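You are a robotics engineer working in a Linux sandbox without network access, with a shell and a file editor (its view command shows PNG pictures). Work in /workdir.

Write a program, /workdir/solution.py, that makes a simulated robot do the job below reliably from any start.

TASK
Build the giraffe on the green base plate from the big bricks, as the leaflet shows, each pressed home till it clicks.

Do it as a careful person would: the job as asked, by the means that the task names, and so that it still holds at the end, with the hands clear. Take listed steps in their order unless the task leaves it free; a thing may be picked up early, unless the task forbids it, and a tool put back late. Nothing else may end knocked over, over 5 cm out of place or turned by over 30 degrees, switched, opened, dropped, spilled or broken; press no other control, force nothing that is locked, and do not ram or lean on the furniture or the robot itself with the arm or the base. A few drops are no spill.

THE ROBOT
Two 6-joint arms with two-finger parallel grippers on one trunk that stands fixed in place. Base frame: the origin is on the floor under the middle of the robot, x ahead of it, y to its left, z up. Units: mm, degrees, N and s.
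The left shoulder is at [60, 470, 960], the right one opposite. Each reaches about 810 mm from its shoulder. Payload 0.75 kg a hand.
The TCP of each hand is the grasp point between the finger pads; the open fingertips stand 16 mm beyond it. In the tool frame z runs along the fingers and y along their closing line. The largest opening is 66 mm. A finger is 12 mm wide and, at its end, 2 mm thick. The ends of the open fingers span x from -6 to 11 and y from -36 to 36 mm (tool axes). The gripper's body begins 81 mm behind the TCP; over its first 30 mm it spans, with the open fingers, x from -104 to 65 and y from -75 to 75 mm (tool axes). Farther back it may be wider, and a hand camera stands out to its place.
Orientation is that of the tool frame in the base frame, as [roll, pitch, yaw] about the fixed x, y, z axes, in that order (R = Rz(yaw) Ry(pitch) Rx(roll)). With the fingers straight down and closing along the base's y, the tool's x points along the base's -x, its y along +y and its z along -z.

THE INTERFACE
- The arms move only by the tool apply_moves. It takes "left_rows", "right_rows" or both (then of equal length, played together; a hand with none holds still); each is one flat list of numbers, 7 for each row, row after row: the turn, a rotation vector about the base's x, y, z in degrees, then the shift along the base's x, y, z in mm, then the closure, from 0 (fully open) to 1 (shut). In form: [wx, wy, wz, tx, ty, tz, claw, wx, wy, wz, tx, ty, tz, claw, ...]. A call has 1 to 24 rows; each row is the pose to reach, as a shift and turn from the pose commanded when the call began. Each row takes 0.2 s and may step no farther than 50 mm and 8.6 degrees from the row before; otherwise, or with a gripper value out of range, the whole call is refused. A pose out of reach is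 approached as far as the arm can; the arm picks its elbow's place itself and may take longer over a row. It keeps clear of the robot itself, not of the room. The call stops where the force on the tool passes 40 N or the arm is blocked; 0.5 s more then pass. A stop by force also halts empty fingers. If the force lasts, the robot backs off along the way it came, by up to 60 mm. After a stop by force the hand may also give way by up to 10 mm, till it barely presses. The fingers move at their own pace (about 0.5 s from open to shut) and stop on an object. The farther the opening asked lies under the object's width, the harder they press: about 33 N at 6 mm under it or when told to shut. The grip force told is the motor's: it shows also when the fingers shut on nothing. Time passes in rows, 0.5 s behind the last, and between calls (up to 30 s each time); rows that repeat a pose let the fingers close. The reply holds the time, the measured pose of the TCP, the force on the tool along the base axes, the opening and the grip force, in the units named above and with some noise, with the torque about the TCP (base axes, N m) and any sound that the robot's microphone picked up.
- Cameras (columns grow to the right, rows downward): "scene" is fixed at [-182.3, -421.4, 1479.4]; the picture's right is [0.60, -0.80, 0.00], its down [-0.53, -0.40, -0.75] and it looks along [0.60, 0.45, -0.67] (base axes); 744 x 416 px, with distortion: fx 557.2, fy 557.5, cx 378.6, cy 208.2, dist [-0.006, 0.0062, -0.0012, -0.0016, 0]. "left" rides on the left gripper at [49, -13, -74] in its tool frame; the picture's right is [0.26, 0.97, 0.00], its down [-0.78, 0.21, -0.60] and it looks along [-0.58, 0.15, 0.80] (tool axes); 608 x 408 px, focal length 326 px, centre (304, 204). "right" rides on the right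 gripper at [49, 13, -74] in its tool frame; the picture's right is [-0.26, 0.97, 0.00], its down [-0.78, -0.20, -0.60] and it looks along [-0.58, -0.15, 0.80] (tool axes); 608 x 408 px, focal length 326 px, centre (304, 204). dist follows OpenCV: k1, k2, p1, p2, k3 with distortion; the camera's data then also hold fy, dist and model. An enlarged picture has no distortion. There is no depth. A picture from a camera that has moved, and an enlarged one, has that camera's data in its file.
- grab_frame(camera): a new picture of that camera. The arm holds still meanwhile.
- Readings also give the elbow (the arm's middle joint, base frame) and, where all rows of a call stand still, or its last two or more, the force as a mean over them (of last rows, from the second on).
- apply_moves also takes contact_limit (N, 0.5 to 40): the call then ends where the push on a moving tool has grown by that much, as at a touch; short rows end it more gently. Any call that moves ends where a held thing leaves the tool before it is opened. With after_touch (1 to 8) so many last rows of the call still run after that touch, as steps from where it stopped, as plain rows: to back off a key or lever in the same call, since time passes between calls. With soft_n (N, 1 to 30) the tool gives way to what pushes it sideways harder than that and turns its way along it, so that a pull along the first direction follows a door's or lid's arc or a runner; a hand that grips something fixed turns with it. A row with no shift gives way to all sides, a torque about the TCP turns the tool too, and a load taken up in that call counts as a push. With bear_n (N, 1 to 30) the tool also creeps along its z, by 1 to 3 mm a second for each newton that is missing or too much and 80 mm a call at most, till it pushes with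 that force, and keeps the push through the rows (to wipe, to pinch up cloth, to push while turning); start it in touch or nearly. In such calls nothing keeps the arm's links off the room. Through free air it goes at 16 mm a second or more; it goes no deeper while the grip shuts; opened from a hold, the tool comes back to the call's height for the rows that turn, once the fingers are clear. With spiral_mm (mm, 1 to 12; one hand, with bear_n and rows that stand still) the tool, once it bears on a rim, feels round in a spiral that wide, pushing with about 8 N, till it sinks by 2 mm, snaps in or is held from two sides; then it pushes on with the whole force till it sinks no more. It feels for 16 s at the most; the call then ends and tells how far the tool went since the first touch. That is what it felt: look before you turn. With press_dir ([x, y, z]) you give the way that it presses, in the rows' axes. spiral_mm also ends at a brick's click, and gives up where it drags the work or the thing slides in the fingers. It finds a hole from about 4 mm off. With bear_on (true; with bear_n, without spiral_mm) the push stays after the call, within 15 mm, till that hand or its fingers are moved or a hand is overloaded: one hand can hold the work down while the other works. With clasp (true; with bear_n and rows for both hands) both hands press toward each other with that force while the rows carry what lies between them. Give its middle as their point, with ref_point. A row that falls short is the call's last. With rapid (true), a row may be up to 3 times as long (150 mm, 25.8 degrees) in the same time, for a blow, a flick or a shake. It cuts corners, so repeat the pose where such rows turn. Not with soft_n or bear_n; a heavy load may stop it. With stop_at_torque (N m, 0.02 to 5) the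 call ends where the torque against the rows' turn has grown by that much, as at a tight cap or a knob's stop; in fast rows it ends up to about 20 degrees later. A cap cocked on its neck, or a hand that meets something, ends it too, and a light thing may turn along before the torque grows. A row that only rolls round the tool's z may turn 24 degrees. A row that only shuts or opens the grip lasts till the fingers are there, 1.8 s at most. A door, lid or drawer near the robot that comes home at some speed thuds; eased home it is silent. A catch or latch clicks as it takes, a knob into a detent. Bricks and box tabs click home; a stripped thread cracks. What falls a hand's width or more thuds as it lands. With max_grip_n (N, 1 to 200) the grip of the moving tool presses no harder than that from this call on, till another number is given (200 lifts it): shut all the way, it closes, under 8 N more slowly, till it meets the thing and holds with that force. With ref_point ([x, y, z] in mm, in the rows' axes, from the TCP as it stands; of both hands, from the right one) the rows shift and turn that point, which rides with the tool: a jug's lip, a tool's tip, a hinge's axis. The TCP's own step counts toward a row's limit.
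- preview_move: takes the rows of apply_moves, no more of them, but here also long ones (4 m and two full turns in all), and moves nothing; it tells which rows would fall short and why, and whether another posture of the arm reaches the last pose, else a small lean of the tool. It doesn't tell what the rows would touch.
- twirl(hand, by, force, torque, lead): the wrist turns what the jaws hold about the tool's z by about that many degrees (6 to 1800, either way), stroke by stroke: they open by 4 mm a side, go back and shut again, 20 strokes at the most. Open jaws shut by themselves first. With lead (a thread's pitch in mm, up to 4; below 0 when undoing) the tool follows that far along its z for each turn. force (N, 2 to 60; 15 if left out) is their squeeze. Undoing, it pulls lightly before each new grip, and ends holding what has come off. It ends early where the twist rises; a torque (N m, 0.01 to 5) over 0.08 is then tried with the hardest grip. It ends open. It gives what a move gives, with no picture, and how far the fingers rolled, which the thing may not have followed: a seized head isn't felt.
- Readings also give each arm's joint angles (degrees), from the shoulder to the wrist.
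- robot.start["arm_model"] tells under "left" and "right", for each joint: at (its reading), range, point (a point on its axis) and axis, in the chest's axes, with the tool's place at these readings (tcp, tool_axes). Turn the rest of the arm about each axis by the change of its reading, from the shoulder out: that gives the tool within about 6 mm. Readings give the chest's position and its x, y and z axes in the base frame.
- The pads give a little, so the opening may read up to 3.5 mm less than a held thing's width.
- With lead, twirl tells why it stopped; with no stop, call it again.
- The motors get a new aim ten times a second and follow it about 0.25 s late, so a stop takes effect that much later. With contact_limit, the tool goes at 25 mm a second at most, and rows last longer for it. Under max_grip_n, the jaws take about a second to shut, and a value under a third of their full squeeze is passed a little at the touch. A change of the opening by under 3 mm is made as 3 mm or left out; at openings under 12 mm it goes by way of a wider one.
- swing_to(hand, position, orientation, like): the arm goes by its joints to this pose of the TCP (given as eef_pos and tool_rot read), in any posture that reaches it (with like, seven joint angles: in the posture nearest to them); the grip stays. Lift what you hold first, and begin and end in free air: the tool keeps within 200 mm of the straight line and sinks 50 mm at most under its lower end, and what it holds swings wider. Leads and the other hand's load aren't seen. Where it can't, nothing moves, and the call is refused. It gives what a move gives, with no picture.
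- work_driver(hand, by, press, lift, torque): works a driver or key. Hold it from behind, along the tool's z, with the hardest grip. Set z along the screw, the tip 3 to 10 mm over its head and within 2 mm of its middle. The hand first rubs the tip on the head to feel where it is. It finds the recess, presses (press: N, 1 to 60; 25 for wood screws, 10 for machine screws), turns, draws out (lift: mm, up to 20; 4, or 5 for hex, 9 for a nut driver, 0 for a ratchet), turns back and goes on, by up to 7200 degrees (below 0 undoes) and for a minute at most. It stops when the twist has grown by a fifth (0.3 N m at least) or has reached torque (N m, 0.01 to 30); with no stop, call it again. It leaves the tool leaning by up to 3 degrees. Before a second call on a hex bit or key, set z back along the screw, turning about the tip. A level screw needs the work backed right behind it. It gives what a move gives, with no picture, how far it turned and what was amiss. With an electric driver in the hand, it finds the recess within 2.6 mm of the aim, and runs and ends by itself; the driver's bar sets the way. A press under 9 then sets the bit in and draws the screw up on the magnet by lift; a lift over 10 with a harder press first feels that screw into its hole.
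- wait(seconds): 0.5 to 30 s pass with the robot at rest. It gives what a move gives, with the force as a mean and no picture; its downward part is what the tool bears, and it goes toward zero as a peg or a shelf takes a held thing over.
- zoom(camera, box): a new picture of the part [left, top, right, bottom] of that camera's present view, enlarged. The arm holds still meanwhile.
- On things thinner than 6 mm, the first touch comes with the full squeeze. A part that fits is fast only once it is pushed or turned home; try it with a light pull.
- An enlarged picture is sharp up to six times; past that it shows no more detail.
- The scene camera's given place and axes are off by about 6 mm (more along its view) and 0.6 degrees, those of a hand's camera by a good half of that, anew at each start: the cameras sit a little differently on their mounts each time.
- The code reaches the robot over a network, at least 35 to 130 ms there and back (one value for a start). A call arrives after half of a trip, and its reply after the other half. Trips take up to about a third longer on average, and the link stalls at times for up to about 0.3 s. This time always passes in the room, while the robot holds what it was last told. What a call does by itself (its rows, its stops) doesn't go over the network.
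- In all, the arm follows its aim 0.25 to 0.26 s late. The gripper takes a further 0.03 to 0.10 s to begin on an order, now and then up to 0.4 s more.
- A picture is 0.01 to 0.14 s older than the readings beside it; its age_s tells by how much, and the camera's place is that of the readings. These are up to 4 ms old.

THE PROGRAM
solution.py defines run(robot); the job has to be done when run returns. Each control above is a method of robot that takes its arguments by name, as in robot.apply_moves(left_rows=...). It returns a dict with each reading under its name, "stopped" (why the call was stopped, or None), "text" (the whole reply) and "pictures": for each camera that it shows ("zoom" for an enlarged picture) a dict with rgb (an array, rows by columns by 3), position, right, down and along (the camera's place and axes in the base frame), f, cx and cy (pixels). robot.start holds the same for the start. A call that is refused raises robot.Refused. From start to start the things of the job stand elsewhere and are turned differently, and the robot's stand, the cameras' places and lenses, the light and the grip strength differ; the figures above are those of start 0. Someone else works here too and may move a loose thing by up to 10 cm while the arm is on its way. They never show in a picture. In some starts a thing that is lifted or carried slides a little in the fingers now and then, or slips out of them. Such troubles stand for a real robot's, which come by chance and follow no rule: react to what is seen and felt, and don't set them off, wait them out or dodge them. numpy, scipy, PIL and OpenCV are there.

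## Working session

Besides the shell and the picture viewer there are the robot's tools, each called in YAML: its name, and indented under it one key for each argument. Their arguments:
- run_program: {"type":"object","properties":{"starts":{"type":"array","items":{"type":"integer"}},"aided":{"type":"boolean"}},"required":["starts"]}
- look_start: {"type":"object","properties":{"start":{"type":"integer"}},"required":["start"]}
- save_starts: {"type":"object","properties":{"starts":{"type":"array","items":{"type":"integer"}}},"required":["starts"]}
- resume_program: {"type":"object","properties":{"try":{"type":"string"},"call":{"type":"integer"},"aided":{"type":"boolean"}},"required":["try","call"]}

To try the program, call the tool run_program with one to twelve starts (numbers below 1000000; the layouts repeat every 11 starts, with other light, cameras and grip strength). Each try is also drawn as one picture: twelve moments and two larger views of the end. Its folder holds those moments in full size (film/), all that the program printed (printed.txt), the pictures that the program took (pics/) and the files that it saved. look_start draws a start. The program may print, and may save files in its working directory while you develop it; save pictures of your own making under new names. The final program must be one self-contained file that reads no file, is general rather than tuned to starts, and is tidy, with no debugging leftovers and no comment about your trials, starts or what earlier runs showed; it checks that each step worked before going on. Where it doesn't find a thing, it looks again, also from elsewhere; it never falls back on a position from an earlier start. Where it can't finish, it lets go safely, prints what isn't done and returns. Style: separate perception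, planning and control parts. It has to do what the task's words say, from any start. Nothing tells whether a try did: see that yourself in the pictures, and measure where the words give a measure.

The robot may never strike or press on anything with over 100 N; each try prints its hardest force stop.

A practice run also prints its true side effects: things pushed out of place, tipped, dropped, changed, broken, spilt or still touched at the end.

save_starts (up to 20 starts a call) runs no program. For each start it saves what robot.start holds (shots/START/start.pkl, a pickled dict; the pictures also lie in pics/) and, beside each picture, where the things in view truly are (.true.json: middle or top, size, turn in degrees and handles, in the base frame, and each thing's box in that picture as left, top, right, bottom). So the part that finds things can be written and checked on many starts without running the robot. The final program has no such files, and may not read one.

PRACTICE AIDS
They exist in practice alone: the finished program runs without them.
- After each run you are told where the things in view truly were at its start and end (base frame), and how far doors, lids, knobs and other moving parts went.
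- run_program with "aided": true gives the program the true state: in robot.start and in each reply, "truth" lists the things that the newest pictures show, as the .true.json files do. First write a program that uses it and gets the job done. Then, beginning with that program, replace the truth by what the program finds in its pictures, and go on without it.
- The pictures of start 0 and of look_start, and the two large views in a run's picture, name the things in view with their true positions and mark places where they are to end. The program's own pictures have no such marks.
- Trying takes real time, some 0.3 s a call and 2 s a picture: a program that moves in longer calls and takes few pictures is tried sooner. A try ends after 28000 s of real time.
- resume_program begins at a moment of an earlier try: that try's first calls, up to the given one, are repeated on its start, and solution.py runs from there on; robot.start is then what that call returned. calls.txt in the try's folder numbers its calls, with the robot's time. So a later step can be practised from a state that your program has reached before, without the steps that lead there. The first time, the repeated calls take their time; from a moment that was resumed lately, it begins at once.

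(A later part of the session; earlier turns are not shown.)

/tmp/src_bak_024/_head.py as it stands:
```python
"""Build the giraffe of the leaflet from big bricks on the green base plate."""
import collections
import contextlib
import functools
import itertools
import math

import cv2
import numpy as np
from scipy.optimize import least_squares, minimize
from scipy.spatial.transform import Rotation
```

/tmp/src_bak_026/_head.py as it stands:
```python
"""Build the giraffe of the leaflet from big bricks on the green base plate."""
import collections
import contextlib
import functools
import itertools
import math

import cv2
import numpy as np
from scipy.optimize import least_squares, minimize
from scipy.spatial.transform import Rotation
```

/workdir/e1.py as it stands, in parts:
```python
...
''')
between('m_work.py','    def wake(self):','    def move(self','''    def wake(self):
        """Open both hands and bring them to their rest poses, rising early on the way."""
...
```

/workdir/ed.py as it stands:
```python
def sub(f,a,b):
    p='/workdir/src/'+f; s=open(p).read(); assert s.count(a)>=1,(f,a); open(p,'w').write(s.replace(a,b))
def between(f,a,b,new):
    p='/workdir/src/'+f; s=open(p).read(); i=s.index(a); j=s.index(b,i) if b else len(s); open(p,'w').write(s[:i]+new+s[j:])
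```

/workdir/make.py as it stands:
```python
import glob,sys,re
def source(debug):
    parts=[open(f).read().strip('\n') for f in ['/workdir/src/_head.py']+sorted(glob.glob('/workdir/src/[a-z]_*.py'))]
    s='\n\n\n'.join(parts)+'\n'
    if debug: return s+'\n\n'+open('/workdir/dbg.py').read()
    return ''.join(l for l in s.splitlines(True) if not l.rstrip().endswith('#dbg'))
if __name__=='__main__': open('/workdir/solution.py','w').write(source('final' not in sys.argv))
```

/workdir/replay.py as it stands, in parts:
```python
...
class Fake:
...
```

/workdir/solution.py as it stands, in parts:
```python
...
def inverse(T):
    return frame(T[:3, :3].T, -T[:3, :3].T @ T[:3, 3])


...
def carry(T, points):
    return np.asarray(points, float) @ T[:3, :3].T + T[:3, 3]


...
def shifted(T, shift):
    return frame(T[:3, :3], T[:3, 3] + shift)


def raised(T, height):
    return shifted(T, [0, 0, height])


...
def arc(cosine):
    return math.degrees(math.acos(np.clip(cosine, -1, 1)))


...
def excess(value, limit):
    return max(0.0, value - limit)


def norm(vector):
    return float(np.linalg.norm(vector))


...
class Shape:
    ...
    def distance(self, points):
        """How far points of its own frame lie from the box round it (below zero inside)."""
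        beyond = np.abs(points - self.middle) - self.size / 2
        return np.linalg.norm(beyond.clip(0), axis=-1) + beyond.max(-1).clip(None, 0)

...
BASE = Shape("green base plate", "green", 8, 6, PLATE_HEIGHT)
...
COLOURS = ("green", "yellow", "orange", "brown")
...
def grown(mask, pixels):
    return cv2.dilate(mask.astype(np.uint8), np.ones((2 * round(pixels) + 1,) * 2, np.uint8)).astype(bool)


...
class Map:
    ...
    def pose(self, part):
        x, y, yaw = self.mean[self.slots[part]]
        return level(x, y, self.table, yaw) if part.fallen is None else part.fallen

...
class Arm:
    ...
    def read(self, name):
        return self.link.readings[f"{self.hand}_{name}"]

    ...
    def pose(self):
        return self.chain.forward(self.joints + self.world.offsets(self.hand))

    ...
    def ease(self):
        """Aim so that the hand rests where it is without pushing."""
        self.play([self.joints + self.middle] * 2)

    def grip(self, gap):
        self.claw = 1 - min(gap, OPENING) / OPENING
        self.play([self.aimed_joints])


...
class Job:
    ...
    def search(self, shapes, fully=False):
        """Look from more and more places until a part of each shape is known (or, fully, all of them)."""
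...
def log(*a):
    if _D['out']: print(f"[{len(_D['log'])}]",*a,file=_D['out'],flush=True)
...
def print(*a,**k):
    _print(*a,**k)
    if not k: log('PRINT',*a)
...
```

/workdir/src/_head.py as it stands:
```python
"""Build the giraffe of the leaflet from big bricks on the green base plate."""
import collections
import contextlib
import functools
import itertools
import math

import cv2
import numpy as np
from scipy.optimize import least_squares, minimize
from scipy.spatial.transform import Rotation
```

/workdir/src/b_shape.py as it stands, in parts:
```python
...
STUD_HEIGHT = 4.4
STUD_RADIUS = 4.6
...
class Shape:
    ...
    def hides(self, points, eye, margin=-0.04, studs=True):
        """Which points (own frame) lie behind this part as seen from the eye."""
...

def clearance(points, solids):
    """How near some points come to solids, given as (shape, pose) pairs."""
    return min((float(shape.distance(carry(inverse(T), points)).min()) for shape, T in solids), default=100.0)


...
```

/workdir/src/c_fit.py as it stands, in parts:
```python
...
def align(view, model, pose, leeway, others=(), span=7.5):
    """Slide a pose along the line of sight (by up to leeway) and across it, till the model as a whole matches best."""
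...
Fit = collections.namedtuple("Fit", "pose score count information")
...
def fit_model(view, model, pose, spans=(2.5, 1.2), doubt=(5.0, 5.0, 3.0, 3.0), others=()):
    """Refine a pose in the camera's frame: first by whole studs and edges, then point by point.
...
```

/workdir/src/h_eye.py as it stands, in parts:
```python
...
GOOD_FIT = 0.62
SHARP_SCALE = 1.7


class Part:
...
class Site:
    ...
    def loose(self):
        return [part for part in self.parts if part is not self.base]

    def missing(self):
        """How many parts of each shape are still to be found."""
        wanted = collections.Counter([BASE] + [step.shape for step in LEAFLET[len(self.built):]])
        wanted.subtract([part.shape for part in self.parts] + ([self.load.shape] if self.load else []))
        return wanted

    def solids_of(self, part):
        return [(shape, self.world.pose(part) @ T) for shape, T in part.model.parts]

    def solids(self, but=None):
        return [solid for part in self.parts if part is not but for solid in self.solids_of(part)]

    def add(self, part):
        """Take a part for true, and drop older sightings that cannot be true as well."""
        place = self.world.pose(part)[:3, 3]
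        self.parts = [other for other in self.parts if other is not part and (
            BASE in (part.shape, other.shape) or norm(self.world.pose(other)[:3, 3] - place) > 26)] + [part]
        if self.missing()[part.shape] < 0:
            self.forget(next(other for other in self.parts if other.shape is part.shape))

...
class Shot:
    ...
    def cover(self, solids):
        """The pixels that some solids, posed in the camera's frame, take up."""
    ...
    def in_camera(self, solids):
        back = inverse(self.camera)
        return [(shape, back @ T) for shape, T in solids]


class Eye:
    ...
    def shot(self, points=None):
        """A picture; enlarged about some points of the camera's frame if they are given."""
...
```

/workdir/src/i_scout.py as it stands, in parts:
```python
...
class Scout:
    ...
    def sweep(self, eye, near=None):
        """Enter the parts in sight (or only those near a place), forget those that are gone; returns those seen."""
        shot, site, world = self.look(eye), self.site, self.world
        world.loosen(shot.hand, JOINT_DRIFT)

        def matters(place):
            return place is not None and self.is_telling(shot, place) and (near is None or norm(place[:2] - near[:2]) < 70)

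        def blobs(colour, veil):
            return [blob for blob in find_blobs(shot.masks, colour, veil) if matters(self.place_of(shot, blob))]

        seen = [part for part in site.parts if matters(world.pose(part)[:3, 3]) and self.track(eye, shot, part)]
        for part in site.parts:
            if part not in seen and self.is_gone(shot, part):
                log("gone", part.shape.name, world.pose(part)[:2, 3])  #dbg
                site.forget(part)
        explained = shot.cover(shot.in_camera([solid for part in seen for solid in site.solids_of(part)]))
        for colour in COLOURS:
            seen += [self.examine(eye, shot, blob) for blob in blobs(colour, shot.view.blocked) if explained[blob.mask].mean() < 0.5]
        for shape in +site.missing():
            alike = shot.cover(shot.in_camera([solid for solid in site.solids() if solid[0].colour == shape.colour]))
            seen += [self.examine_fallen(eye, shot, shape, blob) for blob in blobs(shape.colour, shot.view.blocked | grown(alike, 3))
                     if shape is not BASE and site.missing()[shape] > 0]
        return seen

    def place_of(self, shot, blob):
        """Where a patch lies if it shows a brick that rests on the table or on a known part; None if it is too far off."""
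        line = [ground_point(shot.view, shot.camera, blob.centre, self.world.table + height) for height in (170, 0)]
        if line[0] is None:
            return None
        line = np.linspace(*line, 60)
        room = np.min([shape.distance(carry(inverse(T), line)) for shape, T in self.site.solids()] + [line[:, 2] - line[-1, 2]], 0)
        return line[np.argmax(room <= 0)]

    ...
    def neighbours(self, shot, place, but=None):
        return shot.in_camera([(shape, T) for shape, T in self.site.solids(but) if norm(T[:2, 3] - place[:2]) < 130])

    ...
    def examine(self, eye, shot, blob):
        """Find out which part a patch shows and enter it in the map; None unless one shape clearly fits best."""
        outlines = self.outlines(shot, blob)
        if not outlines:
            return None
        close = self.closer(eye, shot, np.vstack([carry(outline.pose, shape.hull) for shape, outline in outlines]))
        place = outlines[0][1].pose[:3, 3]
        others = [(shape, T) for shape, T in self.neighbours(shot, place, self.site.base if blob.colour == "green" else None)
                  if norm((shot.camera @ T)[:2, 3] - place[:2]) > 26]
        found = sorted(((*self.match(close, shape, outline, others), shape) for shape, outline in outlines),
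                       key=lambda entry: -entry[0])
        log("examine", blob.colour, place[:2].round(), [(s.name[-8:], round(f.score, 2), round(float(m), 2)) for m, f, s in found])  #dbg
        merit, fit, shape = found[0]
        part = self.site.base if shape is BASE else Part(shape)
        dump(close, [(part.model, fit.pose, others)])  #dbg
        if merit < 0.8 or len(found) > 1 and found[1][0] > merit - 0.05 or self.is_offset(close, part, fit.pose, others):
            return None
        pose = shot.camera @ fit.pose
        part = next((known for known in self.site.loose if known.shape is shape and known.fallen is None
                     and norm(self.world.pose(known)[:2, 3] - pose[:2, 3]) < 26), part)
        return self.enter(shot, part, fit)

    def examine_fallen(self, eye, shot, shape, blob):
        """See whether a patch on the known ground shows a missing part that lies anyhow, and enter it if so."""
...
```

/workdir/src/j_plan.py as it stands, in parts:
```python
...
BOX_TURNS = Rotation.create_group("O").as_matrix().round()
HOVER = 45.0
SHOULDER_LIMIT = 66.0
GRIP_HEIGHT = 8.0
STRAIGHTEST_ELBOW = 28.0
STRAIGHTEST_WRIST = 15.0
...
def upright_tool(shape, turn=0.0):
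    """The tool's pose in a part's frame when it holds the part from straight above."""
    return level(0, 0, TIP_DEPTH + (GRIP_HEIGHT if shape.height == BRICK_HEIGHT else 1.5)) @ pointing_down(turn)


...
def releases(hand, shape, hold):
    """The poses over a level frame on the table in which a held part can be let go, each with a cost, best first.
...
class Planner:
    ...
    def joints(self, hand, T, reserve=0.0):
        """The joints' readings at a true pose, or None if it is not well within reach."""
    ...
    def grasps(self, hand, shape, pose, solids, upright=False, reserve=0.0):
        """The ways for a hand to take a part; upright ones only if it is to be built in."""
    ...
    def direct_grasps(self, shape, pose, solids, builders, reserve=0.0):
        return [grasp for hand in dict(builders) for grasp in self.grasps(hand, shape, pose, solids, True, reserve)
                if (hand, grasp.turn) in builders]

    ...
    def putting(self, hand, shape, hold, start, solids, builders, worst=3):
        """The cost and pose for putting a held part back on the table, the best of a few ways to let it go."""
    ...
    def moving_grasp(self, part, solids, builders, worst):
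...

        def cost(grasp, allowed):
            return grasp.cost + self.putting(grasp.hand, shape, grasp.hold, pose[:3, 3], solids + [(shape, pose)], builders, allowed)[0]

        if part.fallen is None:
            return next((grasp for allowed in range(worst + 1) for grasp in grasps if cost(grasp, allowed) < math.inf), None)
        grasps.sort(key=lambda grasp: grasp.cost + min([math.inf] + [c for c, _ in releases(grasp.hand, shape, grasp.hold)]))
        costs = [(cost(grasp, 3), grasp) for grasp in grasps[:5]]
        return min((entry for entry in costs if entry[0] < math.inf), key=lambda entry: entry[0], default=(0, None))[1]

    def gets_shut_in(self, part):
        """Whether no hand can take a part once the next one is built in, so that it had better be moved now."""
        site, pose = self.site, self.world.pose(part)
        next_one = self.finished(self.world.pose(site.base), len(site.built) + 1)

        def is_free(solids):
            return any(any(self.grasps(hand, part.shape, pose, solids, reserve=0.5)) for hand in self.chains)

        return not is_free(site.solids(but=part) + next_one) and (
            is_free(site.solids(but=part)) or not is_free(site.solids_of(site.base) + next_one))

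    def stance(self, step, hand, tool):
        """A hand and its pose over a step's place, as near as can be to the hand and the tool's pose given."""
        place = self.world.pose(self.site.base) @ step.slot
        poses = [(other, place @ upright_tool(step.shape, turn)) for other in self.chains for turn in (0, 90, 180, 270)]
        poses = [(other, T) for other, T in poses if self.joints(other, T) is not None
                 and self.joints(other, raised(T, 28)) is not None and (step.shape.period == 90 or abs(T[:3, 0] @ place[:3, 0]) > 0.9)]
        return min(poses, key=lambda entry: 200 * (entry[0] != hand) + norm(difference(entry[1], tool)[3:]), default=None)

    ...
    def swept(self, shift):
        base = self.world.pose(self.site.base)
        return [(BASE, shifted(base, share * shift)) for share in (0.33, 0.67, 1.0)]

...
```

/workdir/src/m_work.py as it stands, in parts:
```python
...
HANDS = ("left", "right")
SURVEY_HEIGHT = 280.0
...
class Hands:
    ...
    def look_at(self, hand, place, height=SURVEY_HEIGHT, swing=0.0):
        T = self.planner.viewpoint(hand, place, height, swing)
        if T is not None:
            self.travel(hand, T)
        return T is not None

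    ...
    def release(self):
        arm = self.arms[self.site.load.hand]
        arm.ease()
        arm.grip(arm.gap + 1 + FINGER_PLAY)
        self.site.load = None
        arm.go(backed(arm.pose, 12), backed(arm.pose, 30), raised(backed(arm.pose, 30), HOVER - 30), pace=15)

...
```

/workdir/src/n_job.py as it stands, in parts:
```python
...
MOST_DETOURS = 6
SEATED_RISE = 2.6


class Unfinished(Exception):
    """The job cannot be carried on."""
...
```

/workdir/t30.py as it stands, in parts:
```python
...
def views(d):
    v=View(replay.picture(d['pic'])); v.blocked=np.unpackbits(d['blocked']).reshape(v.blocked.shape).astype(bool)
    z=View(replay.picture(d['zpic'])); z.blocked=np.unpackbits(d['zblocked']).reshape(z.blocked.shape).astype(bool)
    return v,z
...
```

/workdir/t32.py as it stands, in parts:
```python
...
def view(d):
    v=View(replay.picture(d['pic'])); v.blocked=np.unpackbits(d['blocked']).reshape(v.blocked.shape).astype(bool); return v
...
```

```bash
cd /workdir && cat src/c_fit.py src/d_find.py
```

```text
# ---------------------------------------------------------------- perception: pictures and model fits

GAMMA = 2.8


class View:
    """One picture with its pinhole model; poses given to it are in the camera's frame."""

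    def __init__(self, picture):
        self.rgb = np.asarray(picture["rgb"])
        self.height, self.width = self.rgb.shape[:2]
        self.f = float(picture["f"])
        self.centre = np.array([picture["cx"], picture["cy"]], float) - 0.5
        u, _, vt = np.linalg.svd(np.array([picture["right"], picture["down"], picture["along"]], float).T)
        self.told = frame(u @ vt, picture["position"])
        self.blocked = np.zeros((self.height, self.width), bool)
        self._levels = {}

    def project(self, points):
        return points[..., :2] / np.maximum(points[..., 2:], 1.0) * self.f + self.centre

    def rays(self, pixels):
        flat = (np.asarray(pixels, float) - self.centre) / self.f
        return np.concatenate([flat, np.ones(flat.shape[:-1] + (1,))], -1)

    def layer(self, blur):
        """Smoothed picture in linear light, the edge directions (doubled angle) and the noise of the values' roots."""
        blur = max(0.7, round(blur * 4) / 4)
        if blur not in self._levels:
            values = self.rgb.astype(np.float32) + 12
            light, roots = (cv2.GaussianBlur(values ** power, (0, 0), blur) for power in (GAMMA, 0.5))
            gx, gy = (cv2.Sobel(roots, cv2.CV_32F, *order, ksize=3, scale=0.125) for order in ((1, 0), (0, 1)))
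            xx, yy, xy = (gx * gx).sum(2), (gy * gy).sum(2), (gx * gy).sum(2)
            noise = max(math.sqrt(np.percentile((xx + yy)[::3, ::3], 40)), 0.025 / blur)
            power = xx + yy + (3 * noise) ** 2
            self._levels[blur] = light, np.dstack([(xx - yy) / power, 2 * xy / power]), noise
        return self._levels[blur]


class Model:
    """Parts fixed to each other, as (shape, pose) pairs in a common frame."""

    def __init__(self, parts):
        self.parts = list(parts)
        self.points = np.vstack([carry(T, s.points) for s, T in self.parts])
        self.tangents = np.vstack([s.tangents @ T[:3, :3].T for s, T in self.parts])
        self.groups = np.concatenate([s.groups + 1000 * i for i, (s, _) in enumerate(self.parts)])
        self.on_ring = np.concatenate([s.on_ring for s, _ in self.parts])

    def visible(self, view, pose, others=()):
        """Indices of the edge points in sight; others are (shape, pose in the camera) that may hide some."""
        seen = carry(pose, self.points)
        pixels = view.project(seen)
        keep = np.nonzero((seen[:, 2] > 15) & (pixels > 3).all(1)
                          & (pixels < [view.width - 4, view.height - 4]).all(1))[0]
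        keep = keep[~view.blocked[pixels[keep, 1].astype(int), pixels[keep, 0].astype(int)]]
        for shape, T, margin in [(s, pose @ T, -0.04) for s, T in self.parts] + [(s, T, 0.8) for s, T in others]:
            back = inverse(T)
            keep = keep[~shape.hides(carry(back, seen[keep]), back[:3, 3], margin)]
        return keep


@functools.lru_cache(None)
def model_of(shape):
    return Model([(shape, np.eye(4))])


class Trace:
    """The visible edge points of a model as they fall into a picture."""

    def __init__(self, view, model, pose, index):
        self.view, self.index, self.pose = view, index, pose
        self.points = carry(pose, model.points[index])
        self.pixels = view.project(self.points)
        along = view.project(self.points + 0.1 * model.tangents[index] @ pose[:3, :3].T) - self.pixels
        self.along = along / (np.linalg.norm(along, axis=1, keepdims=True) + 1e-9)
        self.across = self.along[:, ::-1] * [-1, 1]
        self.doubled = np.c_[self.across[:, 0] ** 2 - self.across[:, 1] ** 2, 2 * self.across.prod(1)]
        self.scale = view.f / np.median(self.points[:, 2])

    def jacobian(self, rows, directions):
        """Pixel motion of some points along given directions for a step of the pose."""
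        points = self.points[rows]
        pull = np.c_[directions, -(directions * points[:, :2]).sum(1) / points[:, 2]] * self.view.f / points[:, 2:]
        return np.c_[pull, np.radians(np.cross(points - self.pose[:3, 3], pull))]

    def agreement(self, blur, rows=slice(None), shifts=None):
        """How well the picture's edges run along the model's, for each point (and pixel shift)."""
        field = self.view.layer(blur)[1]
        grid = self.pixels[rows, None] + (np.zeros((1, 1, 2)) if shifts is None else shifts)
        return (sample(field, grid) * self.doubled[rows, None]).sum(2)


def sample(image, grid):
    grid = grid.astype(np.float32)
    return cv2.remap(image, grid[..., 0], grid[..., 1], cv2.INTER_LINEAR, borderMode=cv2.BORDER_REPLICATE)


def robust_step(jacobian, offsets, weights, widths, prior, pulled):
    """Pose step that explains most offsets; prior is an information matrix about the step `pulled`."""
    step = np.zeros(6)
    for width in widths:
        trust = weights / (1 + ((offsets - jacobian @ step) / width) ** 2) ** 2 / widths[-1] ** 2
        information = jacobian.T @ (jacobian * trust[:, None]) + prior
        step = np.linalg.solve(information, jacobian.T @ (trust * offsets) + prior @ pulled)
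    return step, information


def match_groups(trace, model, span):
    """Shift each stud and each piece of edge by itself, up to span mm, onto the picture."""
    blur = max(0.7, 0.3 * trace.scale)
    count = int(np.clip(span * trace.scale / blur, 2, 14))
    steps = np.arange(-count, count + 1) * span * trace.scale / count
    square = np.stack(np.meshgrid(steps, steps), -1).reshape(-1, 2)
    groups = model.groups[trace.index]
    rows, directions, offsets, weights = [], [], [], []
    for group in np.unique(groups):
        members = np.nonzero(groups == group)[0]
        stud = model.on_ring[trace.index[members[0]]]
        if len(members) < (20 if stud else 5):
            continue
        middle = members[len(members) // 2]
        shifts = square if stud else steps[:, None] * trace.across[middle]
        score = trace.agreement(blur, members, shifts[None]).mean(0)
        nearness = 1 - 0.3 * (shifts ** 2).sum(1) / steps[-1] ** 2
        best = np.argmax(score * nearness)
        close = (np.linalg.norm(shifts - shifts[best], axis=1) < 0.8 * trace.scale + steps[1] - steps[0])
        share = np.clip(score - 0.85 * score[best], 0, None) * close
        if score[best] < 0.2:
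            continue
        shift = share @ shifts / share.sum()
        for direction in np.eye(2) if stud else [trace.across[middle]]:
            rows.append(members[np.argmax(trace.points[members] @ trace.pose[:3, 2])] if stud else middle)
            directions.append(direction)
            offsets.append(shift @ direction)
            weights.append(score[best] * (1.0 if stud else 0.6))
    if len(rows) < 4:
        return None
    return trace.jacobian(rows, np.array(directions)), np.array(offsets), np.array(weights)


def match_points(trace, span):
    """The nearest picture edge across each model point; only in linear light does blur leave an edge in its place."""
    light, _, noise = trace.view.layer(0.15 * trace.scale)
    count = max(2, round(span * trace.scale))
    steps = np.arange(-count - 2, count + 3)
    line = trace.pixels[:, None] + steps[None, :, None] * trace.across[:, None]
    profile = sum(sample(light, line + side * trace.scale * trace.along[:, None]) for side in (-0.4, 0, 0.4)) / 3
    profile *= 0.5 / GAMMA * profile.mean(1, keepdims=True) ** (0.5 / GAMMA - 1)
    slope = np.linalg.norm(profile[:, 2:] - profile[:, :-2], axis=2) / 2
    before, here, after = slope[:, :-2], slope[:, 1:-1], slope[:, 2:]
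    merit = np.where((here >= before) & (here > after), np.minimum(here, 8 * noise), 0)
    merit = merit * np.exp(-0.5 * (steps[2:-2] / (0.7 * count)) ** 2)
    pick = np.arange(len(merit)), merit.argmax(1)
    bend = np.minimum(before[pick] - 2 * here[pick] + after[pick], -1e-6)
    found = merit[pick] > 0
    offsets = np.where(found, steps[2:-2][pick[1]] + 0.5 * (before[pick] - after[pick]) / bend, 0)
    return offsets, found * np.clip((here[pick] / noise - 1) / 3, 0, 1)


def align(view, model, pose, leeway, others=(), span=7.5):
    """Slide a pose along the line of sight (by up to leeway) and across it, till the model as a whole matches best."""
    index = model.visible(view, pose, others)
    if len(index) < 25:
        return pose
    index = index[::1 + len(index) // 300]
    trace = Trace(view, model, pose, index)
    middle, blur = trace.points.mean(0), max(0.7, 0.35 * trace.scale)
    stride = 0.6 / np.linalg.norm(trace.points - middle, axis=1).max()
    count = round(leeway / norm(middle) / stride)
    steps = np.arange(-span, span + 0.1, 0.625) * trace.scale
    shifts, best = np.stack(np.meshgrid(steps, steps), -1).reshape(-1, 2), (-1.0, pose)
    for share in stride * np.arange(-count, count + 1):
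        trace = Trace(view, model, shifted(pose, share * middle), index)
        scores = trace.agreement(blur, shifts=shifts[None]).mean(0)
        if scores.max() > best[0]:
            best = scores.max(), shifted(trace.pose, np.append(shifts[scores.argmax()] / trace.scale, 0))
    return best[1]


Fit = collections.namedtuple("Fit", "pose score count information")
NO_FIT = Fit(None, 0.0, 0, None)


def fit_model(view, model, pose, spans=(2.5, 1.2), doubt=(5.0, 5.0, 3.0, 3.0), others=()):
    """Refine a pose in the camera's frame: first by whole studs and edges, then point by point.
    The doubts are those of the first guess: sideways, in height, in tilt and in turn."""
    axes = np.kron(np.eye(2), pose[:3, :3])
    prior = axes @ np.diag(np.repeat(1 / np.square(doubt), (2, 1, 2, 1))) @ axes.T
    first = pose
    for span, coarse in [(s, True) for s in spans] + [(s, False) for s in (0.8, 0.6, 0.5, 0.5)]:
        index = model.visible(view, pose, others)
        if len(index) < 25:
            return NO_FIT
        trace = Trace(view, model, pose, index)
        if coarse:
            matches = match_groups(trace, model, span)
            if matches is None:
                return NO_FIT
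            widths = np.geomspace(span, 0.4, 8) * trace.scale
        else:
            offsets, weights = match_points(trace, span)
            matches = trace.jacobian(slice(None), trace.across), offsets, 0.25 * weights
            widths = np.geomspace(0.5, 0.2, 4) * max(trace.scale, 2.5)
        step, information = robust_step(*matches, widths, prior, difference(first, pose))
        pose = nudge(pose, step)
    trace = Trace(view, model, pose, index)
    return Fit(pose, float(trace.agreement(0.2 * trace.scale).mean()), len(index), information)


# ---------------------------------------------------------------- perception: colours, outlines and fingers

TIP_DEPTH = 16.0
PAD_MIDDLE = 3.5

Blob = collections.namedtuple("Blob", "colour mask rim centre area veil")
Outline = collections.namedtuple("Outline", "pose overlap in_sight")


def colour_masks(view):
    """Pixels of each brick colour and of the bare table, judged against the white of the table."""
    image = cv2.GaussianBlur(view.rgb.astype(np.float32), (0, 0), 1.0) + 4
    value = image.max(2)
    pale = (image.min(2) > 0.75 * value) & (value >= np.percentile(value, 60)) & ~view.blocked
    white = np.median(image[pale], 0) if pale.sum() > 200 else np.full(3, 180.0)
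    red, green, blue = np.moveaxis(image / white, 2, 0)
    depth = 1 - blue / red
    hue = (green - blue) / np.maximum(red - blue, 1e-3)
    warm = (depth > 0.2) & (hue > 0.12) & (hue < 0.85) & (red > 0.1)
    brown = warm & (hue < 0.55) & (depth < 0.6) & (red < 0.62)
    masks = {"green": (green > 1.3 * red) & (green > 1.15 * blue) & (green > 0.1), "brown": brown,
             "orange": warm & (hue < 0.5) & (depth > 0.45) & ~brown,
             "yellow": warm & (hue >= 0.5) & (depth > 0.5) & ~brown,
             "bare": (np.abs(depth) < 0.12) & (np.abs(1 - green / red) < 0.1) & (red > 0.4)}
    kernel = np.ones((3, 3), np.uint8)
    return {name: cv2.morphologyEx(cv2.morphologyEx((mask & ~view.blocked).astype(np.uint8), cv2.MORPH_CLOSE, kernel),
                                   cv2.MORPH_OPEN, kernel).astype(bool) for name, mask in masks.items()}


def grown(mask, pixels):
    return cv2.dilate(mask.astype(np.uint8), np.ones((2 * round(pixels) + 1,) * 2, np.uint8)).astype(bool)


def find_blobs(masks, colour, veil, smallest=120):
    """Patches of a colour outside a veil, largest first; a rim holds the points of the outline where nothing hides it."""
    blobs, mask, hidden = [], (masks[colour] & ~veil).astype(np.uint8), veil.copy()
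    hidden[[0, -1], :] = hidden[:, [0, -1]] = True
    hidden = grown(hidden | (colour == "green") * (masks["yellow"] | masks["orange"] | masks["brown"]), 3)
    for contour in cv2.findContours(mask, cv2.RETR_EXTERNAL, cv2.CHAIN_APPROX_NONE)[0]:
        area, points = cv2.contourArea(contour), contour[:, 0]
        free = ~hidden[points[:, 1], points[:, 0]]
        if area >= smallest and free.sum() >= 20:
            filled = cv2.drawContours(np.zeros_like(mask), [contour], 0, 1, -1).astype(bool)
            rim = points[free][::max(1, free.sum() // 70)].astype(float)
            blobs.append(Blob(colour, filled, rim, np.argwhere(filled).mean(0)[::-1], area, veil))
    return sorted(blobs, key=lambda blob: -blob.area)


def silhouette(view, points):
    return cv2.convexHull(view.project(points).astype(np.float32))[:, 0].astype(float)


def fill(view, polygon):
    corners = np.round(np.clip(polygon, -5000, 5000) * 8).astype(np.int32)
    return cv2.fillConvexPoly(np.zeros(view.blocked.shape, np.uint8), corners, 1, shift=3).astype(bool)


def outside(polygon, pixels):
    """How far each pixel lies outside a convex polygon (below zero inside)."""
    sides = np.roll(polygon, -1, 0) - polygon
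    normals = sides[:, ::-1] * [1, -1] / (np.linalg.norm(sides, axis=1, keepdims=True) + 1e-9)
    return (pixels @ normals.T - (polygon * normals).sum(1)).max(1)


def ground_point(view, camera, pixel, height):
    """Where the ray through a pixel meets a level plane, or None."""
    ray = camera[:3, :3] @ view.rays(pixel)
    return camera[:3, 3] + ray * (height - camera[2, 3]) / ray[2] if ray[2] < -0.2 else None


def outline_at(view, camera, shape, blob, pose):
    """How well a part's silhouette covers a blob, and what share of it is in sight."""
    polygon = silhouette(view, carry(inverse(camera) @ pose, shape.hull))
    drawn = fill(view, polygon) & ~blob.veil
    return Outline(pose, float((drawn & blob.mask).sum() / (drawn | blob.mask).sum()),
                   drawn.sum() / max(1.0, cv2.contourArea(polygon.astype(np.float32))))


def fit_outline(view, camera, shape, blob, guess, doubts):
    """Shift and turn a guessed pose, in the ways that are in doubt, till the part's silhouette matches a blob."""
    back, scale = inverse(camera), view.f / norm(guess[:3, 3] - camera[:3, 3])
    free = np.eye(6)[np.nonzero(doubts)]
    state, prior = np.zeros(len(free)), np.diag(1 / np.square(free @ doubts))

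    def misses(x):
        return (outside(silhouette(view, carry(back @ nudge(guess, x @ free), shape.hull)), blob.rim) + 0.5) / scale

    for width in np.geomspace(shape.radius / 2, 1.0, 8):
        now = misses(state)
        jacobian = np.array([misses(state + 0.3 * step) - now for step in np.eye(len(free))]).T / 0.3
        trust = 1 / (1 + (now / width) ** 2)
        state = state - np.linalg.solve(jacobian.T @ (jacobian * trust[:, None]) + prior,
                                        jacobian.T @ (trust * now) + prior @ state)
    return outline_at(view, camera, shape, blob, nudge(guess, state @ free))


def lying(shape, R, place, height):
    """The pose of a part that is turned so, with its middle over a place and its lowest point at a height."""
    return frame(R, [*(place - R @ shape.middle)[:2], height - (shape.hull @ R[2]).min()])


def guess_outlines(view, camera, shape, blob, table, attitude, doubts):
    """The outlines that a part may have in a blob if it lies on the table in an attitude, best first."""
    middle = ground_point(view, camera, blob.centre, table + shape.height / 2)
    if middle is None:
        return []
    guesses = [lying(shape, rotation([0, 0, yaw]) @ attitude, middle, table)
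               for yaw in np.arange(0, shape.period if abs(attitude[2, 2]) > 0.99 else 360, 30.0)]
    return sorted((fit_outline(view, camera, shape, blob, guess, doubts) for guess in guesses), key=lambda o: -o.overlap)


def distinct(outlines):
    """Those outlines whose pose differs from the poses of all before them."""
    return [outline for i, outline in enumerate(outlines)
            if all(norm(difference(outline.pose, other.pose)) > 10 for other in outlines[:i])]


def finger_edges(gap, length):
    """For each finger, the edges that outline its end in the tool's frame: tip, near side and far side."""
    for side in (-1, 1):
        near, far, back = (np.array([x, side * (gap / 2 + y), TIP_DEPTH]) for x, y in ((-0.9, 0), (9, 0), (9, 1.8)))
        yield [(near, far), (near, near + length * np.array([-0.35, side * 0.094, -1])),
               (back, back + length * np.array([0.2, side * 0.445, -1]))]


def finger_mask(view, mount, gap):
    """The part of a hand camera's picture that the fingers may cover."""
    mask = np.zeros_like(view.blocked)
    for _, near, far in finger_edges(gap, 30.0):
        ends = view.project(carry(inverse(mount), [*near, *far])).reshape(2, 2, 2)
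        mask |= fill(view, cv2.convexHull(np.vstack([ends[:, 0], ends[:, 0] + 8 * (ends[:, 1] - ends[:, 0])])
                                          .astype(np.float32))[:, 0])
    return grown(mask, view.f / 80)


def find_mount(views, mount, gap):
    """The camera's true place on the hand, from where the open fingers stand in several pictures."""
    bright = np.max([view.rgb.max(2) for view in views], 0).astype(np.float32)
    bright = np.clip(bright, 0, np.percentile(bright, 60))
    points, inward = [], []
    for edges in finger_edges(gap, 28.0):
        middle = np.mean([edges[1][1], edges[2][1], *edges[0]], 0)
        for (start, end), count in zip(edges, (8, 12, 12)):
            points += [(start + t * (end - start), start + (t + 0.01) * (end - start), middle)
                       for t in np.linspace(0.15, 0.85, count)]
    here, ahead, middle = np.moveaxis(carry(inverse(mount), points), 1, 0)
    along = views[0].project(ahead) - views[0].project(here)
    inward = along[:, ::-1] * [-1, 1] / np.linalg.norm(along, axis=1, keepdims=True)
    inward *= np.sign(((views[0].project(middle) - views[0].project(here)) * inward).sum(1, keepdims=True))
    best = np.zeros(3)
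    for step, blur in ((2.0, 3.0), (0.5, 1.2), (0.12, 1.0)):
        image = cv2.GaussianBlur(bright, (0, 0), blur)
        shifts = best + step * np.array(list(itertools.product(range(-6, 7), repeat=3)))
        pixels = views[0].project(here[None] - (shifts @ mount[:3, :3])[:, None])
        best = shifts[np.argmax((sample(image, pixels - blur * inward) - sample(image, pixels + blur * inward)).mean(1))]
    return frame(mount[:3, :3], mount[:3, 3] + best)
```

```bash
cd /workdir && python make.py final && cat > lint.py <<'E'
import ast,symtable,builtins,re,collections
src=open('/workdir/solution.py').read(); tree=ast.parse(src)
top=symtable.symtable(src,'s','exec'); G={s.get_name() for s in top.get_symbols() if s.is_assigned() or s.is_imported() or s.is_namespace()}
def walk(t):
    for s in t.get_symbols():
        if s.is_global() and s.is_referenced() and s.get_name() not in G and not hasattr(builtins,s.get_name()): print('undefined',t.get_name(),s.get_name())
    for c in t.get_children(): walk(c)
walk(top)
loads=collections.Counter(n.id for n in ast.walk(tree) if isinstance(n,ast.Name) and isinstance(n.ctx,ast.Load))
attrs=collections.Counter(n.attr for n in ast.walk(tree) if isinstance(n,ast.Attribute) and isinstance(n.ctx,ast.Load))
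for g in G:
    if not loads[g] and g!='run': print('unused global',g)
for n in ast.walk(tree):
    if isinstance(n,ast.ClassDef):
        for f in n.body:
            if isinstance(f,ast.FunctionDef) and not f.name.startswith('__') and not attrs[f.name]: print('unused method',n.name,f.name)
    if isinstance(n,ast.Attribute) and isinstance(n.ctx,ast.Store) and not attrs[n.attr]: print('unused attr',n.attr,n.lineno)
    if isinstance(n,ast.FunctionDef):
        st={m.id for m in ast.walk(n) if isinstance(m,ast.Name) and isinstance(m.ctx,ast.Store)}|{a.arg for a in n.args.args}
        ld={m.id for m in ast.walk(n) if isinstance(m,ast.Name) and isinstance(m.ctx,ast.Load)}
        for v in st-ld-{'_','self'}: print('unused local',n.name,v)
print('lines',src.count('\n'),'longest',max(map(len,src.split('\n'))),'over 130:',[i+1 for i,l in enumerate(src.split('\n')) if len(l)>130])
print([l for l in src.split('\n') if re.search(r'\b(log|dump|truth|open|pickle|print)\(|#(?! ---)',l)])
E
python lint.py
```

```text
unused global minimize
unused global least_squares
lines 2217 longest 140 over 130: [963, 966, 976, 1086, 1245, 1268, 1361, 1407, 1431, 1487]
['            print(f"Step {self.done + 1}: {mishap}.")', '        print("The giraffe is built.")', '        print(f"Not finished: {reason}. Still to be put on: {left}.")']
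```

```bash
cd /workdir && awk 'length>124 {print FILENAME":"FNR": "length": "$0}' src/*.py | grep -v "#dbg"
```

```text
src/i_scout.py:40: 133:             seen += [self.examine(eye, shot, blob) for blob in blobs(colour, shot.view.blocked) if explained[blob.mask].mean() < 0.5]
src/i_scout.py:43: 133:             seen += [self.examine_fallen(eye, shot, shape, blob) for blob in blobs(shape.colour, shot.view.blocked | grown(alike, 3))
src/i_scout.py:53: 131:         room = np.min([shape.distance(carry(inverse(T), line)) for shape, T in self.site.solids()] + [line[:, 2] - line[-1, 2]], 0)
src/i_scout.py:118: 126:             fit = fit_model(shot.view, model, align(shot.view, model, inverse(camera) @ guess, leeway, others), others=others)
src/i_scout.py:135: 125:         others = [(shape, T) for shape, T in self.neighbours(shot, place, self.site.base if blob.colour == "green" else None)
src/i_scout.py:167: 131:                 best = max(best, ((fit.score + 0.5 * outline.overlap) * (outline.in_sight > 0.7), fit), key=lambda entry: entry[0])
src/j_plan.py:81: 132:             cost = 3 * arc(-face[2]) + 100 * doubt ** 2 + 0.3 * arc(-face @ up) + 3 * drop + 0.5 * lean + 30 * abs(hold[1, :3] @ up)
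src/j_plan.py:104: 140:         return q if inside and q[4] > STRAIGHTEST_WRIST and q[1] < SHOULDER_LIMIT - reserve and q[2] > STRAIGHTEST_ELBOW + reserve else None
src/j_plan.py:147: 127:         """The best way of pressing a held part onto its place, or None. An overhang toward the camera would hide the place."""
src/j_plan.py:159: 128:                 key, hiding = (hand, len(earlier), *camera_side.round()), excess(-np.mean(step.spots, 0)[0] * camera_side[0], 0)
src/j_plan.py:183: 125:             grasps = ([grasp for hand in hands for grasp in self.grasps(hand, shape, pose, solids, reserve=reserve)] if count
src/j_plan.py:194: 130:         grid = np.array(list(itertools.product(*(np.arange(low, high, 12.0) for low, high in zip(ground.min(0), ground.max(0))))))
src/j_plan.py:197: 131:         reach = np.min([np.linalg.norm((grid - self.chains[h].shoulder)[:, :2], axis=1) for h in dict(builders) or self.chains], 0)
src/j_plan.py:243: 136:             return grasp.cost + self.putting(grasp.hand, shape, grasp.hold, pose[:3, 3], solids + [(shape, pose)], builders, allowed)[0]
src/j_plan.py:246: 125:             return next((grasp for allowed in range(worst + 1) for grasp in grasps if cost(grasp, allowed) < math.inf), None)
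src/j_plan.py:247: 125:         grasps.sort(key=lambda grasp: grasp.cost + min([math.inf] + [c for c, _ in releases(grasp.hand, shape, grasp.hold)]))
src/j_plan.py:267: 135:                  and self.joints(other, raised(T, 28)) is not None and (step.shape.period == 90 or abs(T[:3, 0] @ place[:3, 0]) > 0.9)]
src/j_plan.py:323: 135:             risk = None if any(self.joints(hand, raised(tool, z)) is None for z in (-3, 30)) else self.risk(hand, tool, 0, solids, 5.0)
src/j_plan.py:327: 128:                         self.risk(hand, shifted(tool, share * pull), 0, loose, 4.0) is not None for share in (0.33, 0.67, 1.0)):
src/n_job.py:44: 127:             for x, y, height, swing in ((0, 0, 200, 0), (-80, 0, 200, 0), (80, 0, 200, 0), (0, 120, 240, 0), (0, -120, 240, 0),
src/n_job.py:47: 126:                 views += [(min(HANDS, key=lambda hand: norm(place - self.world.chains[hand].shoulder)), place, height, swing)]
src/n_job.py:86: 127:             if self.hands.look_at(hand, place, height, swing) and part in self.hands.scout.sweep(self.hands.eyes[hand], place):
src/n_job.py:162: 126:         """See that a part that was put on has clicked and sits flat; press it again if not, and at last take it for loose."""
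```

```bash
cd /workdir && cp solution.py /tmp/sol_before_tidy.py && python - <<'E'
from ed import *
open('src/_head.py','w').write('''"""Build the giraffe of the leaflet from big bricks on the green base plate.

Perception  View, Model, Map, Site, Eye, Scout: the parts' models are fitted to the hand cameras' pictures and kept in a map.
Planning    Chain, Planner: which hand takes what, how, and by which way.
Control     Link, Arm, Hands: moves that allow for the soft joints, and the skills of picking, placing and pressing.
Job         works through the leaflet and checks each step before it goes on.
"""
import collections
import contextlib
import functools
import itertools
import math

import cv2
import numpy as np
from scipy.spatial.transform import Rotation
''')
between('i_scout.py','''        for colour in COLOURS:
            explained''','''    def place_of''','''        for colour in COLOURS:
            explained = shot.cover(shot.in_camera([solid for part in seen for solid in site.solids_of(part)]))
            unexplained = [blob for blob in blobs(colour, shot.view.blocked) if explained[blob.mask].mean() < 0.5]
            seen += filter(None, [self.examine(eye, shot, blob) for blob in unexplained])
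        for shape in +site.missing():
            alike = shot.cover(shot.in_camera([solid for solid in site.solids() if solid[0].colour == shape.colour]))
            for blob in blobs(shape.colour, shot.view.blocked | grown(alike, 3)):
                if shape is not BASE and site.missing()[shape] > 0:
                    seen += filter(None, [self.examine_fallen(eye, shot, shape, blob)])
        return seen

''')
sub('i_scout.py','''        room = np.min([shape.distance(carry(inverse(T), line)) for shape, T in self.site.solids()] + [line[:, 2] - line[-1, 2]], 0)
        return line[np.argmax(room <= 0)]
''','''        rooms = [line[:, 2] - line[-1, 2]] + [shape.distance(carry(inverse(T), line)) for shape, T in self.site.solids()]
        return line[np.argmax(np.min(rooms, 0) <= 0)]
''')
sub('i_scout.py','''            fit = fit_model(shot.view, model, align(shot.view, model, inverse(camera) @ guess, leeway, others), others=others)
''','''            aligned = align(shot.view, model, inverse(camera) @ guess, leeway, others)
            fit = fit_model(shot.view, model, aligned, others=others)
''')
sub('i_scout.py','''        others = [(shape, T) for shape, T in self.neighbours(shot, place, self.site.base if blob.colour == "green" else None)
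                  if norm((shot.camera @ T)[:2, 3] - place[:2]) > 26]
''','''        others = self.neighbours(shot, place, self.site.base if blob.colour == "green" else None)
        others = [(shape, T) for shape, T in others if norm((shot.camera @ T)[:2, 3] - place[:2]) > SAME_PLACE]
''')
sub('i_scout.py','pose[:2, 3]) < 26), part)','pose[:2, 3]) < SAME_PLACE), part)')
sub('h_eye.py','place) > 26)]','place) > SAME_PLACE)]')
sub('h_eye.py','SHARP_SCALE = 1.7\n','SHARP_SCALE = 1.7\nSAME_PLACE = 26.0\n')
sub('i_scout.py','''                best = max(best, ((fit.score + 0.5 * outline.overlap) * (outline.in_sight > 0.7), fit), key=lambda entry: entry[0])
''','''                merit = fit.score + 0.5 * outline.overlap
                if outline.in_sight > 0.7 and merit > best[0]:
                    best = merit, fit
''')
sub('j_plan.py','''            cost = 3 * arc(-face[2]) + 100 * doubt ** 2 + 0.3 * arc(-face @ up) + 3 * drop + 0.5 * lean + 30 * abs(hold[1, :3] @ up)
            found.append((cost, raised(rest, drop)))
''','''            outcome = 3 * arc(-face[2]) + 100 * doubt ** 2 + 0.3 * arc(-face @ up)
            awkwardness = 3 * drop + 0.5 * lean + 30 * abs(hold[1, :3] @ up)
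            found.append((outcome + awkwardness, raised(rest, drop)))
''')
sub('j_plan.py','''        return q if inside and q[4] > STRAIGHTEST_WRIST and q[1] < SHOULDER_LIMIT - reserve and q[2] > STRAIGHTEST_ELBOW + reserve else None
''','''        bent = q[2] > STRAIGHTEST_ELBOW + reserve and q[4] > STRAIGHTEST_WRIST
        return q if inside and bent and q[1] < SHOULDER_LIMIT - reserve else None
''')
sub('j_plan.py','''        """The best way of pressing a held part onto its place, or None. An overhang toward the camera would hide the place."""
''','''        """The best way of pressing a held part onto its place, or None.
        An overhang toward the camera would hide the place."""
''')
sub('j_plan.py','''                key, hiding = (hand, len(earlier), *camera_side.round()), excess(-np.mean(step.spots, 0)[0] * camera_side[0], 0)
''','''                key = (hand, len(earlier), *camera_side.round())
                hiding = excess(-np.mean(step.spots, 0)[0] * camera_side[0], 0)
''')
sub('j_plan.py','''            grasps = ([grasp for hand in hands for grasp in self.grasps(hand, shape, pose, solids, reserve=reserve)] if count
                      else self.direct_grasps(shape, pose, solids, builders, reserve))
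''','''            grasps = ([grasp for hand in hands for grasp in self.grasps(hand, shape, pose, solids, reserve=reserve)]
                      if count else self.direct_grasps(shape, pose, solids, builders, reserve))
''')
sub('j_plan.py','''        grid = np.array(list(itertools.product(*(np.arange(low, high, 12.0) for low, high in zip(ground.min(0), ground.max(0))))))
''','''        xs, ys = (np.arange(low, high, 12.0) for low, high in zip(ground.min(0), ground.max(0)))
        grid = np.array(list(itertools.product(xs, ys)))
''')
sub('j_plan.py','''        reach = np.min([np.linalg.norm((grid - self.chains[h].shoulder)[:, :2], axis=1) for h in dict(builders) or self.chains], 0)
''','''        shoulders = [self.chains[hand].shoulder for hand in dict(builders) or self.chains]
        reach = np.min([np.linalg.norm((grid - shoulder)[:, :2], axis=1) for shoulder in shoulders], 0)
''')
between('j_plan.py','''        def cost(grasp, allowed):''','''    def gets_shut_in''','''        def cost(grasp, allowed):
            taken = solids + [(shape, pose)]
            return grasp.cost + self.putting(grasp.hand, shape, grasp.hold, pose[:3, 3], taken, builders, allowed)[0]

        def least_cost(grasp):
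            return grasp.cost + min((entry[0] for entry in releases(grasp.hand, shape, grasp.hold)), default=math.inf)

        if part.fallen is None:
            ways = itertools.product(range(worst + 1), grasps)
            return next((grasp for allowed, grasp in ways if cost(grasp, allowed) < math.inf), None)
        costs = [(cost(grasp, 3), grasp) for grasp in sorted(grasps, key=least_cost)[:5]]
        return min((entry for entry in costs if entry[0] < math.inf), key=lambda entry: entry[0], default=(0, None))[1]

''')
between('j_plan.py','''        poses = [(other, place @ upright_tool''','''        return min(poses''','''        turns = range(0, 360, 90 if step.shape.period == 90 else 180)
        poses = [(other, place @ upright_tool(step.shape, turn)) for other in self.chains for turn in turns]
        poses = [(other, T) for other, T in poses if all(self.joints(other, raised(T, z)) is not None for z in (0, 28))]
''')
sub('j_plan.py','''            risk = None if any(self.joints(hand, raised(tool, z)) is None for z in (-3, 30)) else self.risk(hand, tool, 0, solids, 5.0)
''','''            in_reach = all(self.joints(hand, raised(tool, z)) is not None for z in (-3, 30))
            risk = self.risk(hand, tool, 0, solids, 5.0) if in_reach else None
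''')
sub('j_plan.py','''                        self.risk(hand, shifted(tool, share * pull), 0, loose, 4.0) is not None for share in (0.33, 0.67, 1.0)):
''','''                        self.risk(hand, shifted(tool, share * pull), 0, loose, 4.0) is not None for share in THIRDS):
''')
sub('j_plan.py','for share in (0.33, 0.67, 1.0)]','for share in THIRDS]')
sub('j_plan.py','HOVER = 45.0\n','THIRDS = (0.33, 0.67, 1.0)\nHOVER = 45.0\n')
sub('n_job.py','''            for x, y, height, swing in ((0, 0, 200, 0), (-80, 0, 200, 0), (80, 0, 200, 0), (0, 120, 240, 0), (0, -120, 240, 0),
                                        (0, 0, 200, 70), (0, 0, 200, -70)):
                place = site.last_loss + [x, y, 0]
                views += [(min(HANDS, key=lambda hand: norm(place - self.world.chains[hand].shoulder)), place, height, swing)]
''','''            for x, y, height, swing in VIEWS_ROUND_A_LOSS:
                place = site.last_loss + [x, y, 0]
                nearer = min(HANDS, key=lambda hand: norm(place - self.world.chains[hand].shoulder))
                views.append((nearer, place, height, swing))
''')
sub('n_job.py','''SEATED_RISE = 2.6
''','''SEATED_RISE = 2.6
VIEWS_ROUND_A_LOSS = ((0, 0, 200, 0), (-80, 0, 200, 0), (80, 0, 200, 0), (0, 120, 240, 0), (0, -120, 240, 0),
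                      (0, 0, 200, 70), (0, 0, 200, -70))
''')
sub('n_job.py','''        place = self.world.pose(part)[:3, 3]
        for height, swing in ((130, 0), (190, 0), (130, 40), (SURVEY_HEIGHT, 0)):
            if self.hands.look_at(hand, place, height, swing) and part in self.hands.scout.sweep(self.hands.eyes[hand], place):
''','''        hands, place = self.hands, self.world.pose(part)[:3, 3]
        for height, swing in ((130, 0), (190, 0), (130, 40), (SURVEY_HEIGHT, 0)):
            if hands.look_at(hand, place, height, swing) and part in hands.scout.sweep(hands.eyes[hand], place):
''')
sub('n_job.py','''        """See that a part that was put on has clicked and sits flat; press it again if not, and at last take it for loose."""
''','''        """See that the part put on has clicked and sits flat; press it again if not, and at last take it for loose."""
''')
sub('m_work.py','''        arm = self.arms[self.site.load.hand]
        arm.ease()
        arm.grip(arm.gap + 1''','''        arm = self.arms[self.site.load.hand]
        with contextlib.suppress(Mishap):
            arm.ease()
        arm.grip(arm.gap + 1''')
sub('c_fit.py','''Fit = collections.namedtuple("Fit", "pose score count information")
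NO_FIT = Fit(None, 0.0, 0, None)''','''Fit = collections.namedtuple("Fit", "pose score information")
NO_FIT = Fit(None, 0.0, None)''')
sub('c_fit.py','.mean()), len(index), information)','.mean()), information)')
E
grep -n "\.count\b" src/*.py; grep -n "studs=" src/*.py; python make.py final; python lint.py; awk 'length>122 {print FILENAME":"FNR": "length": "$0}' solution.py
```

```text
src/b_shape.py:91:    def hides(self, points, eye, margin=-0.04, studs=True):
lines 2243 longest 125 over 130: []
['            print(f"Step {self.done + 1}: {mishap}.")', '        print("The giraffe is built.")', '        print(f"Not finished: {reason}. Still to be put on: {left}.")']
solution.py:3: 125: Perception  View, Model, Map, Site, Eye, Scout: the parts' models are fitted to the hand cameras' pictures and kept in a map.
solution.py:149: 123:         rings = [[(*stud, top, STUD_RADIUS), (*stud, top, STUD_BORE), (*stud, height, STUD_RADIUS)] for stud in self.studs]
solution.py:189: 123:         """The normal of the face on which it ends when let fall with a direction of its own pointing down, and how near it
solution.py:958: 123:             return place is not None and self.is_telling(shot, place) and (near is None or norm(place[:2] - near[:2]) < 70)
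solution.py:979: 123:         """Where a patch lies if it shows a brick that rests on the table or on a known part; None if it is too far off."""
solution.py:1102: 124:         return self.enter(shot, Part(shape, None if tilt_of(pose) < 4 and pose[2, 3] < self.world.table + 3 else pose), fit)
solution.py:1214: 124:     """How far some points stay ahead of the robot's own stand, or so high that aims which press down still pass over it."""
solution.py:1360: 123:         """How often a part at a pose has to be set down before it can be built in (3: no hand can take it), and a cost."""
solution.py:1967: 123:         """Look at the part put on last from over a pose; how far it stands over its place, infinite if it is not there."""
solution.py:2112: 124:         """Do the first thing that has to come before the next step: right a fallen part, bring the base plate within reach,
```

```bash
cd /workdir && python - <<'E'
from ed import *
between('b_shape.py','    def hides(','def clearance','''    def hides(self, points, eye, margin):
        """Which points (own frame) lie behind this part or its studs as seen from the eye."""
        rays = eye - points
        room = self.planes[:, 3] + margin - points @ self.planes[:, :3].T
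        rate = rays @ self.planes[:, :3].T
        reach = room / np.where(np.abs(rate) < 1e-9, 1e-9, rate)
        hidden = np.where(rate < 0, reach, 0).max(1).clip(0) < np.where(rate >= 0, reach, 1).min(1).clip(None, 1)
        rise = np.where(np.abs(rays[:, 2]) < 1e-9, 1e-9, rays[:, 2])
        ends = (np.array([[self.height], [self.height + STUD_HEIGHT + margin]]) - points[:, 2]) / rise
        low, high = ends.min(0).clip(0), ends.max(0)
        rest = np.nonzero((high > low) & ~hidden)[0]
        if len(rest):
            offset, ray = self.studs[None] - points[rest, None, :2], rays[rest, None, :2]
            along = ((offset * ray).sum(2) / ((ray * ray).sum(2) + 1e-12)).clip(low[rest, None], high[rest, None])
            miss = ((offset - along[..., None] * ray) ** 2).sum(2)
            hidden[rest] = (miss < (STUD_RADIUS + margin) ** 2).any(1)
        return hidden


''')
sub('_head.py',"the parts' models are fitted to the hand cameras' pictures and kept in a map.","the parts are found in the hand cameras' pictures and kept in a map.")
E
python make.py final; python lint.py; cat > /tmp/r2.py <<'E'
import sys,os; sys.path.insert(0,'/workdir'); os.makedirs('/tmp/rp',exist_ok=True); os.chdir('/tmp/rp')
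from replay import *
run=sys.argv[1]
g={'__name__':'prog'}; exec(compile(open('/workdir/solution.py').read()+'\n'+sys.argv[2],'sol','exec'),g)
class Cmp(Fake):
    worst=0
    def __getattr__(s,name):
        inner=Fake.__getattr__(s,name)
        def call(**kw):
            if s.n<len(s.log):
                for k,v in kw.items():
                    if k.endswith('_rows'):
                        o=s.log[s.n][1][k]; assert len(o)==len(v),s.n
                        Cmp.worst=max(Cmp.worst,np.abs(np.array(o)-v).max())
            return inner(**kw)
        return call
R=Cmp(run)
try: g['run'](R)
except Done: print('done early')
print(run,R.n,len(R.log),'largest difference',Cmp.worst)
E
(timeout 570 python /tmp/r2.py /workdir/runs/029_start33 "STAND_EDGE[0]=196.0" > /tmp/a.out 2>&1 &); timeout 570 python /tmp/r2.py /workdir/runs/029_start34 "STAND_EDGE[0]=196.0" 2>&1 | tail -5; sleep 8; tail -5 /tmp/a.out
```

```text
lines 2242 longest 124 over 130: []
['            print(f"Step {self.done + 1}: {mishap}.")', '        print("The giraffe is built.")', '        print(f"Not finished: {reason}. Still to be put on: {left}.")']
The giraffe is built.
/workdir/runs/029_start34 500 500 largest difference 0
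The giraffe is built.
/workdir/runs/029_start33 511 511 largest difference 0
```

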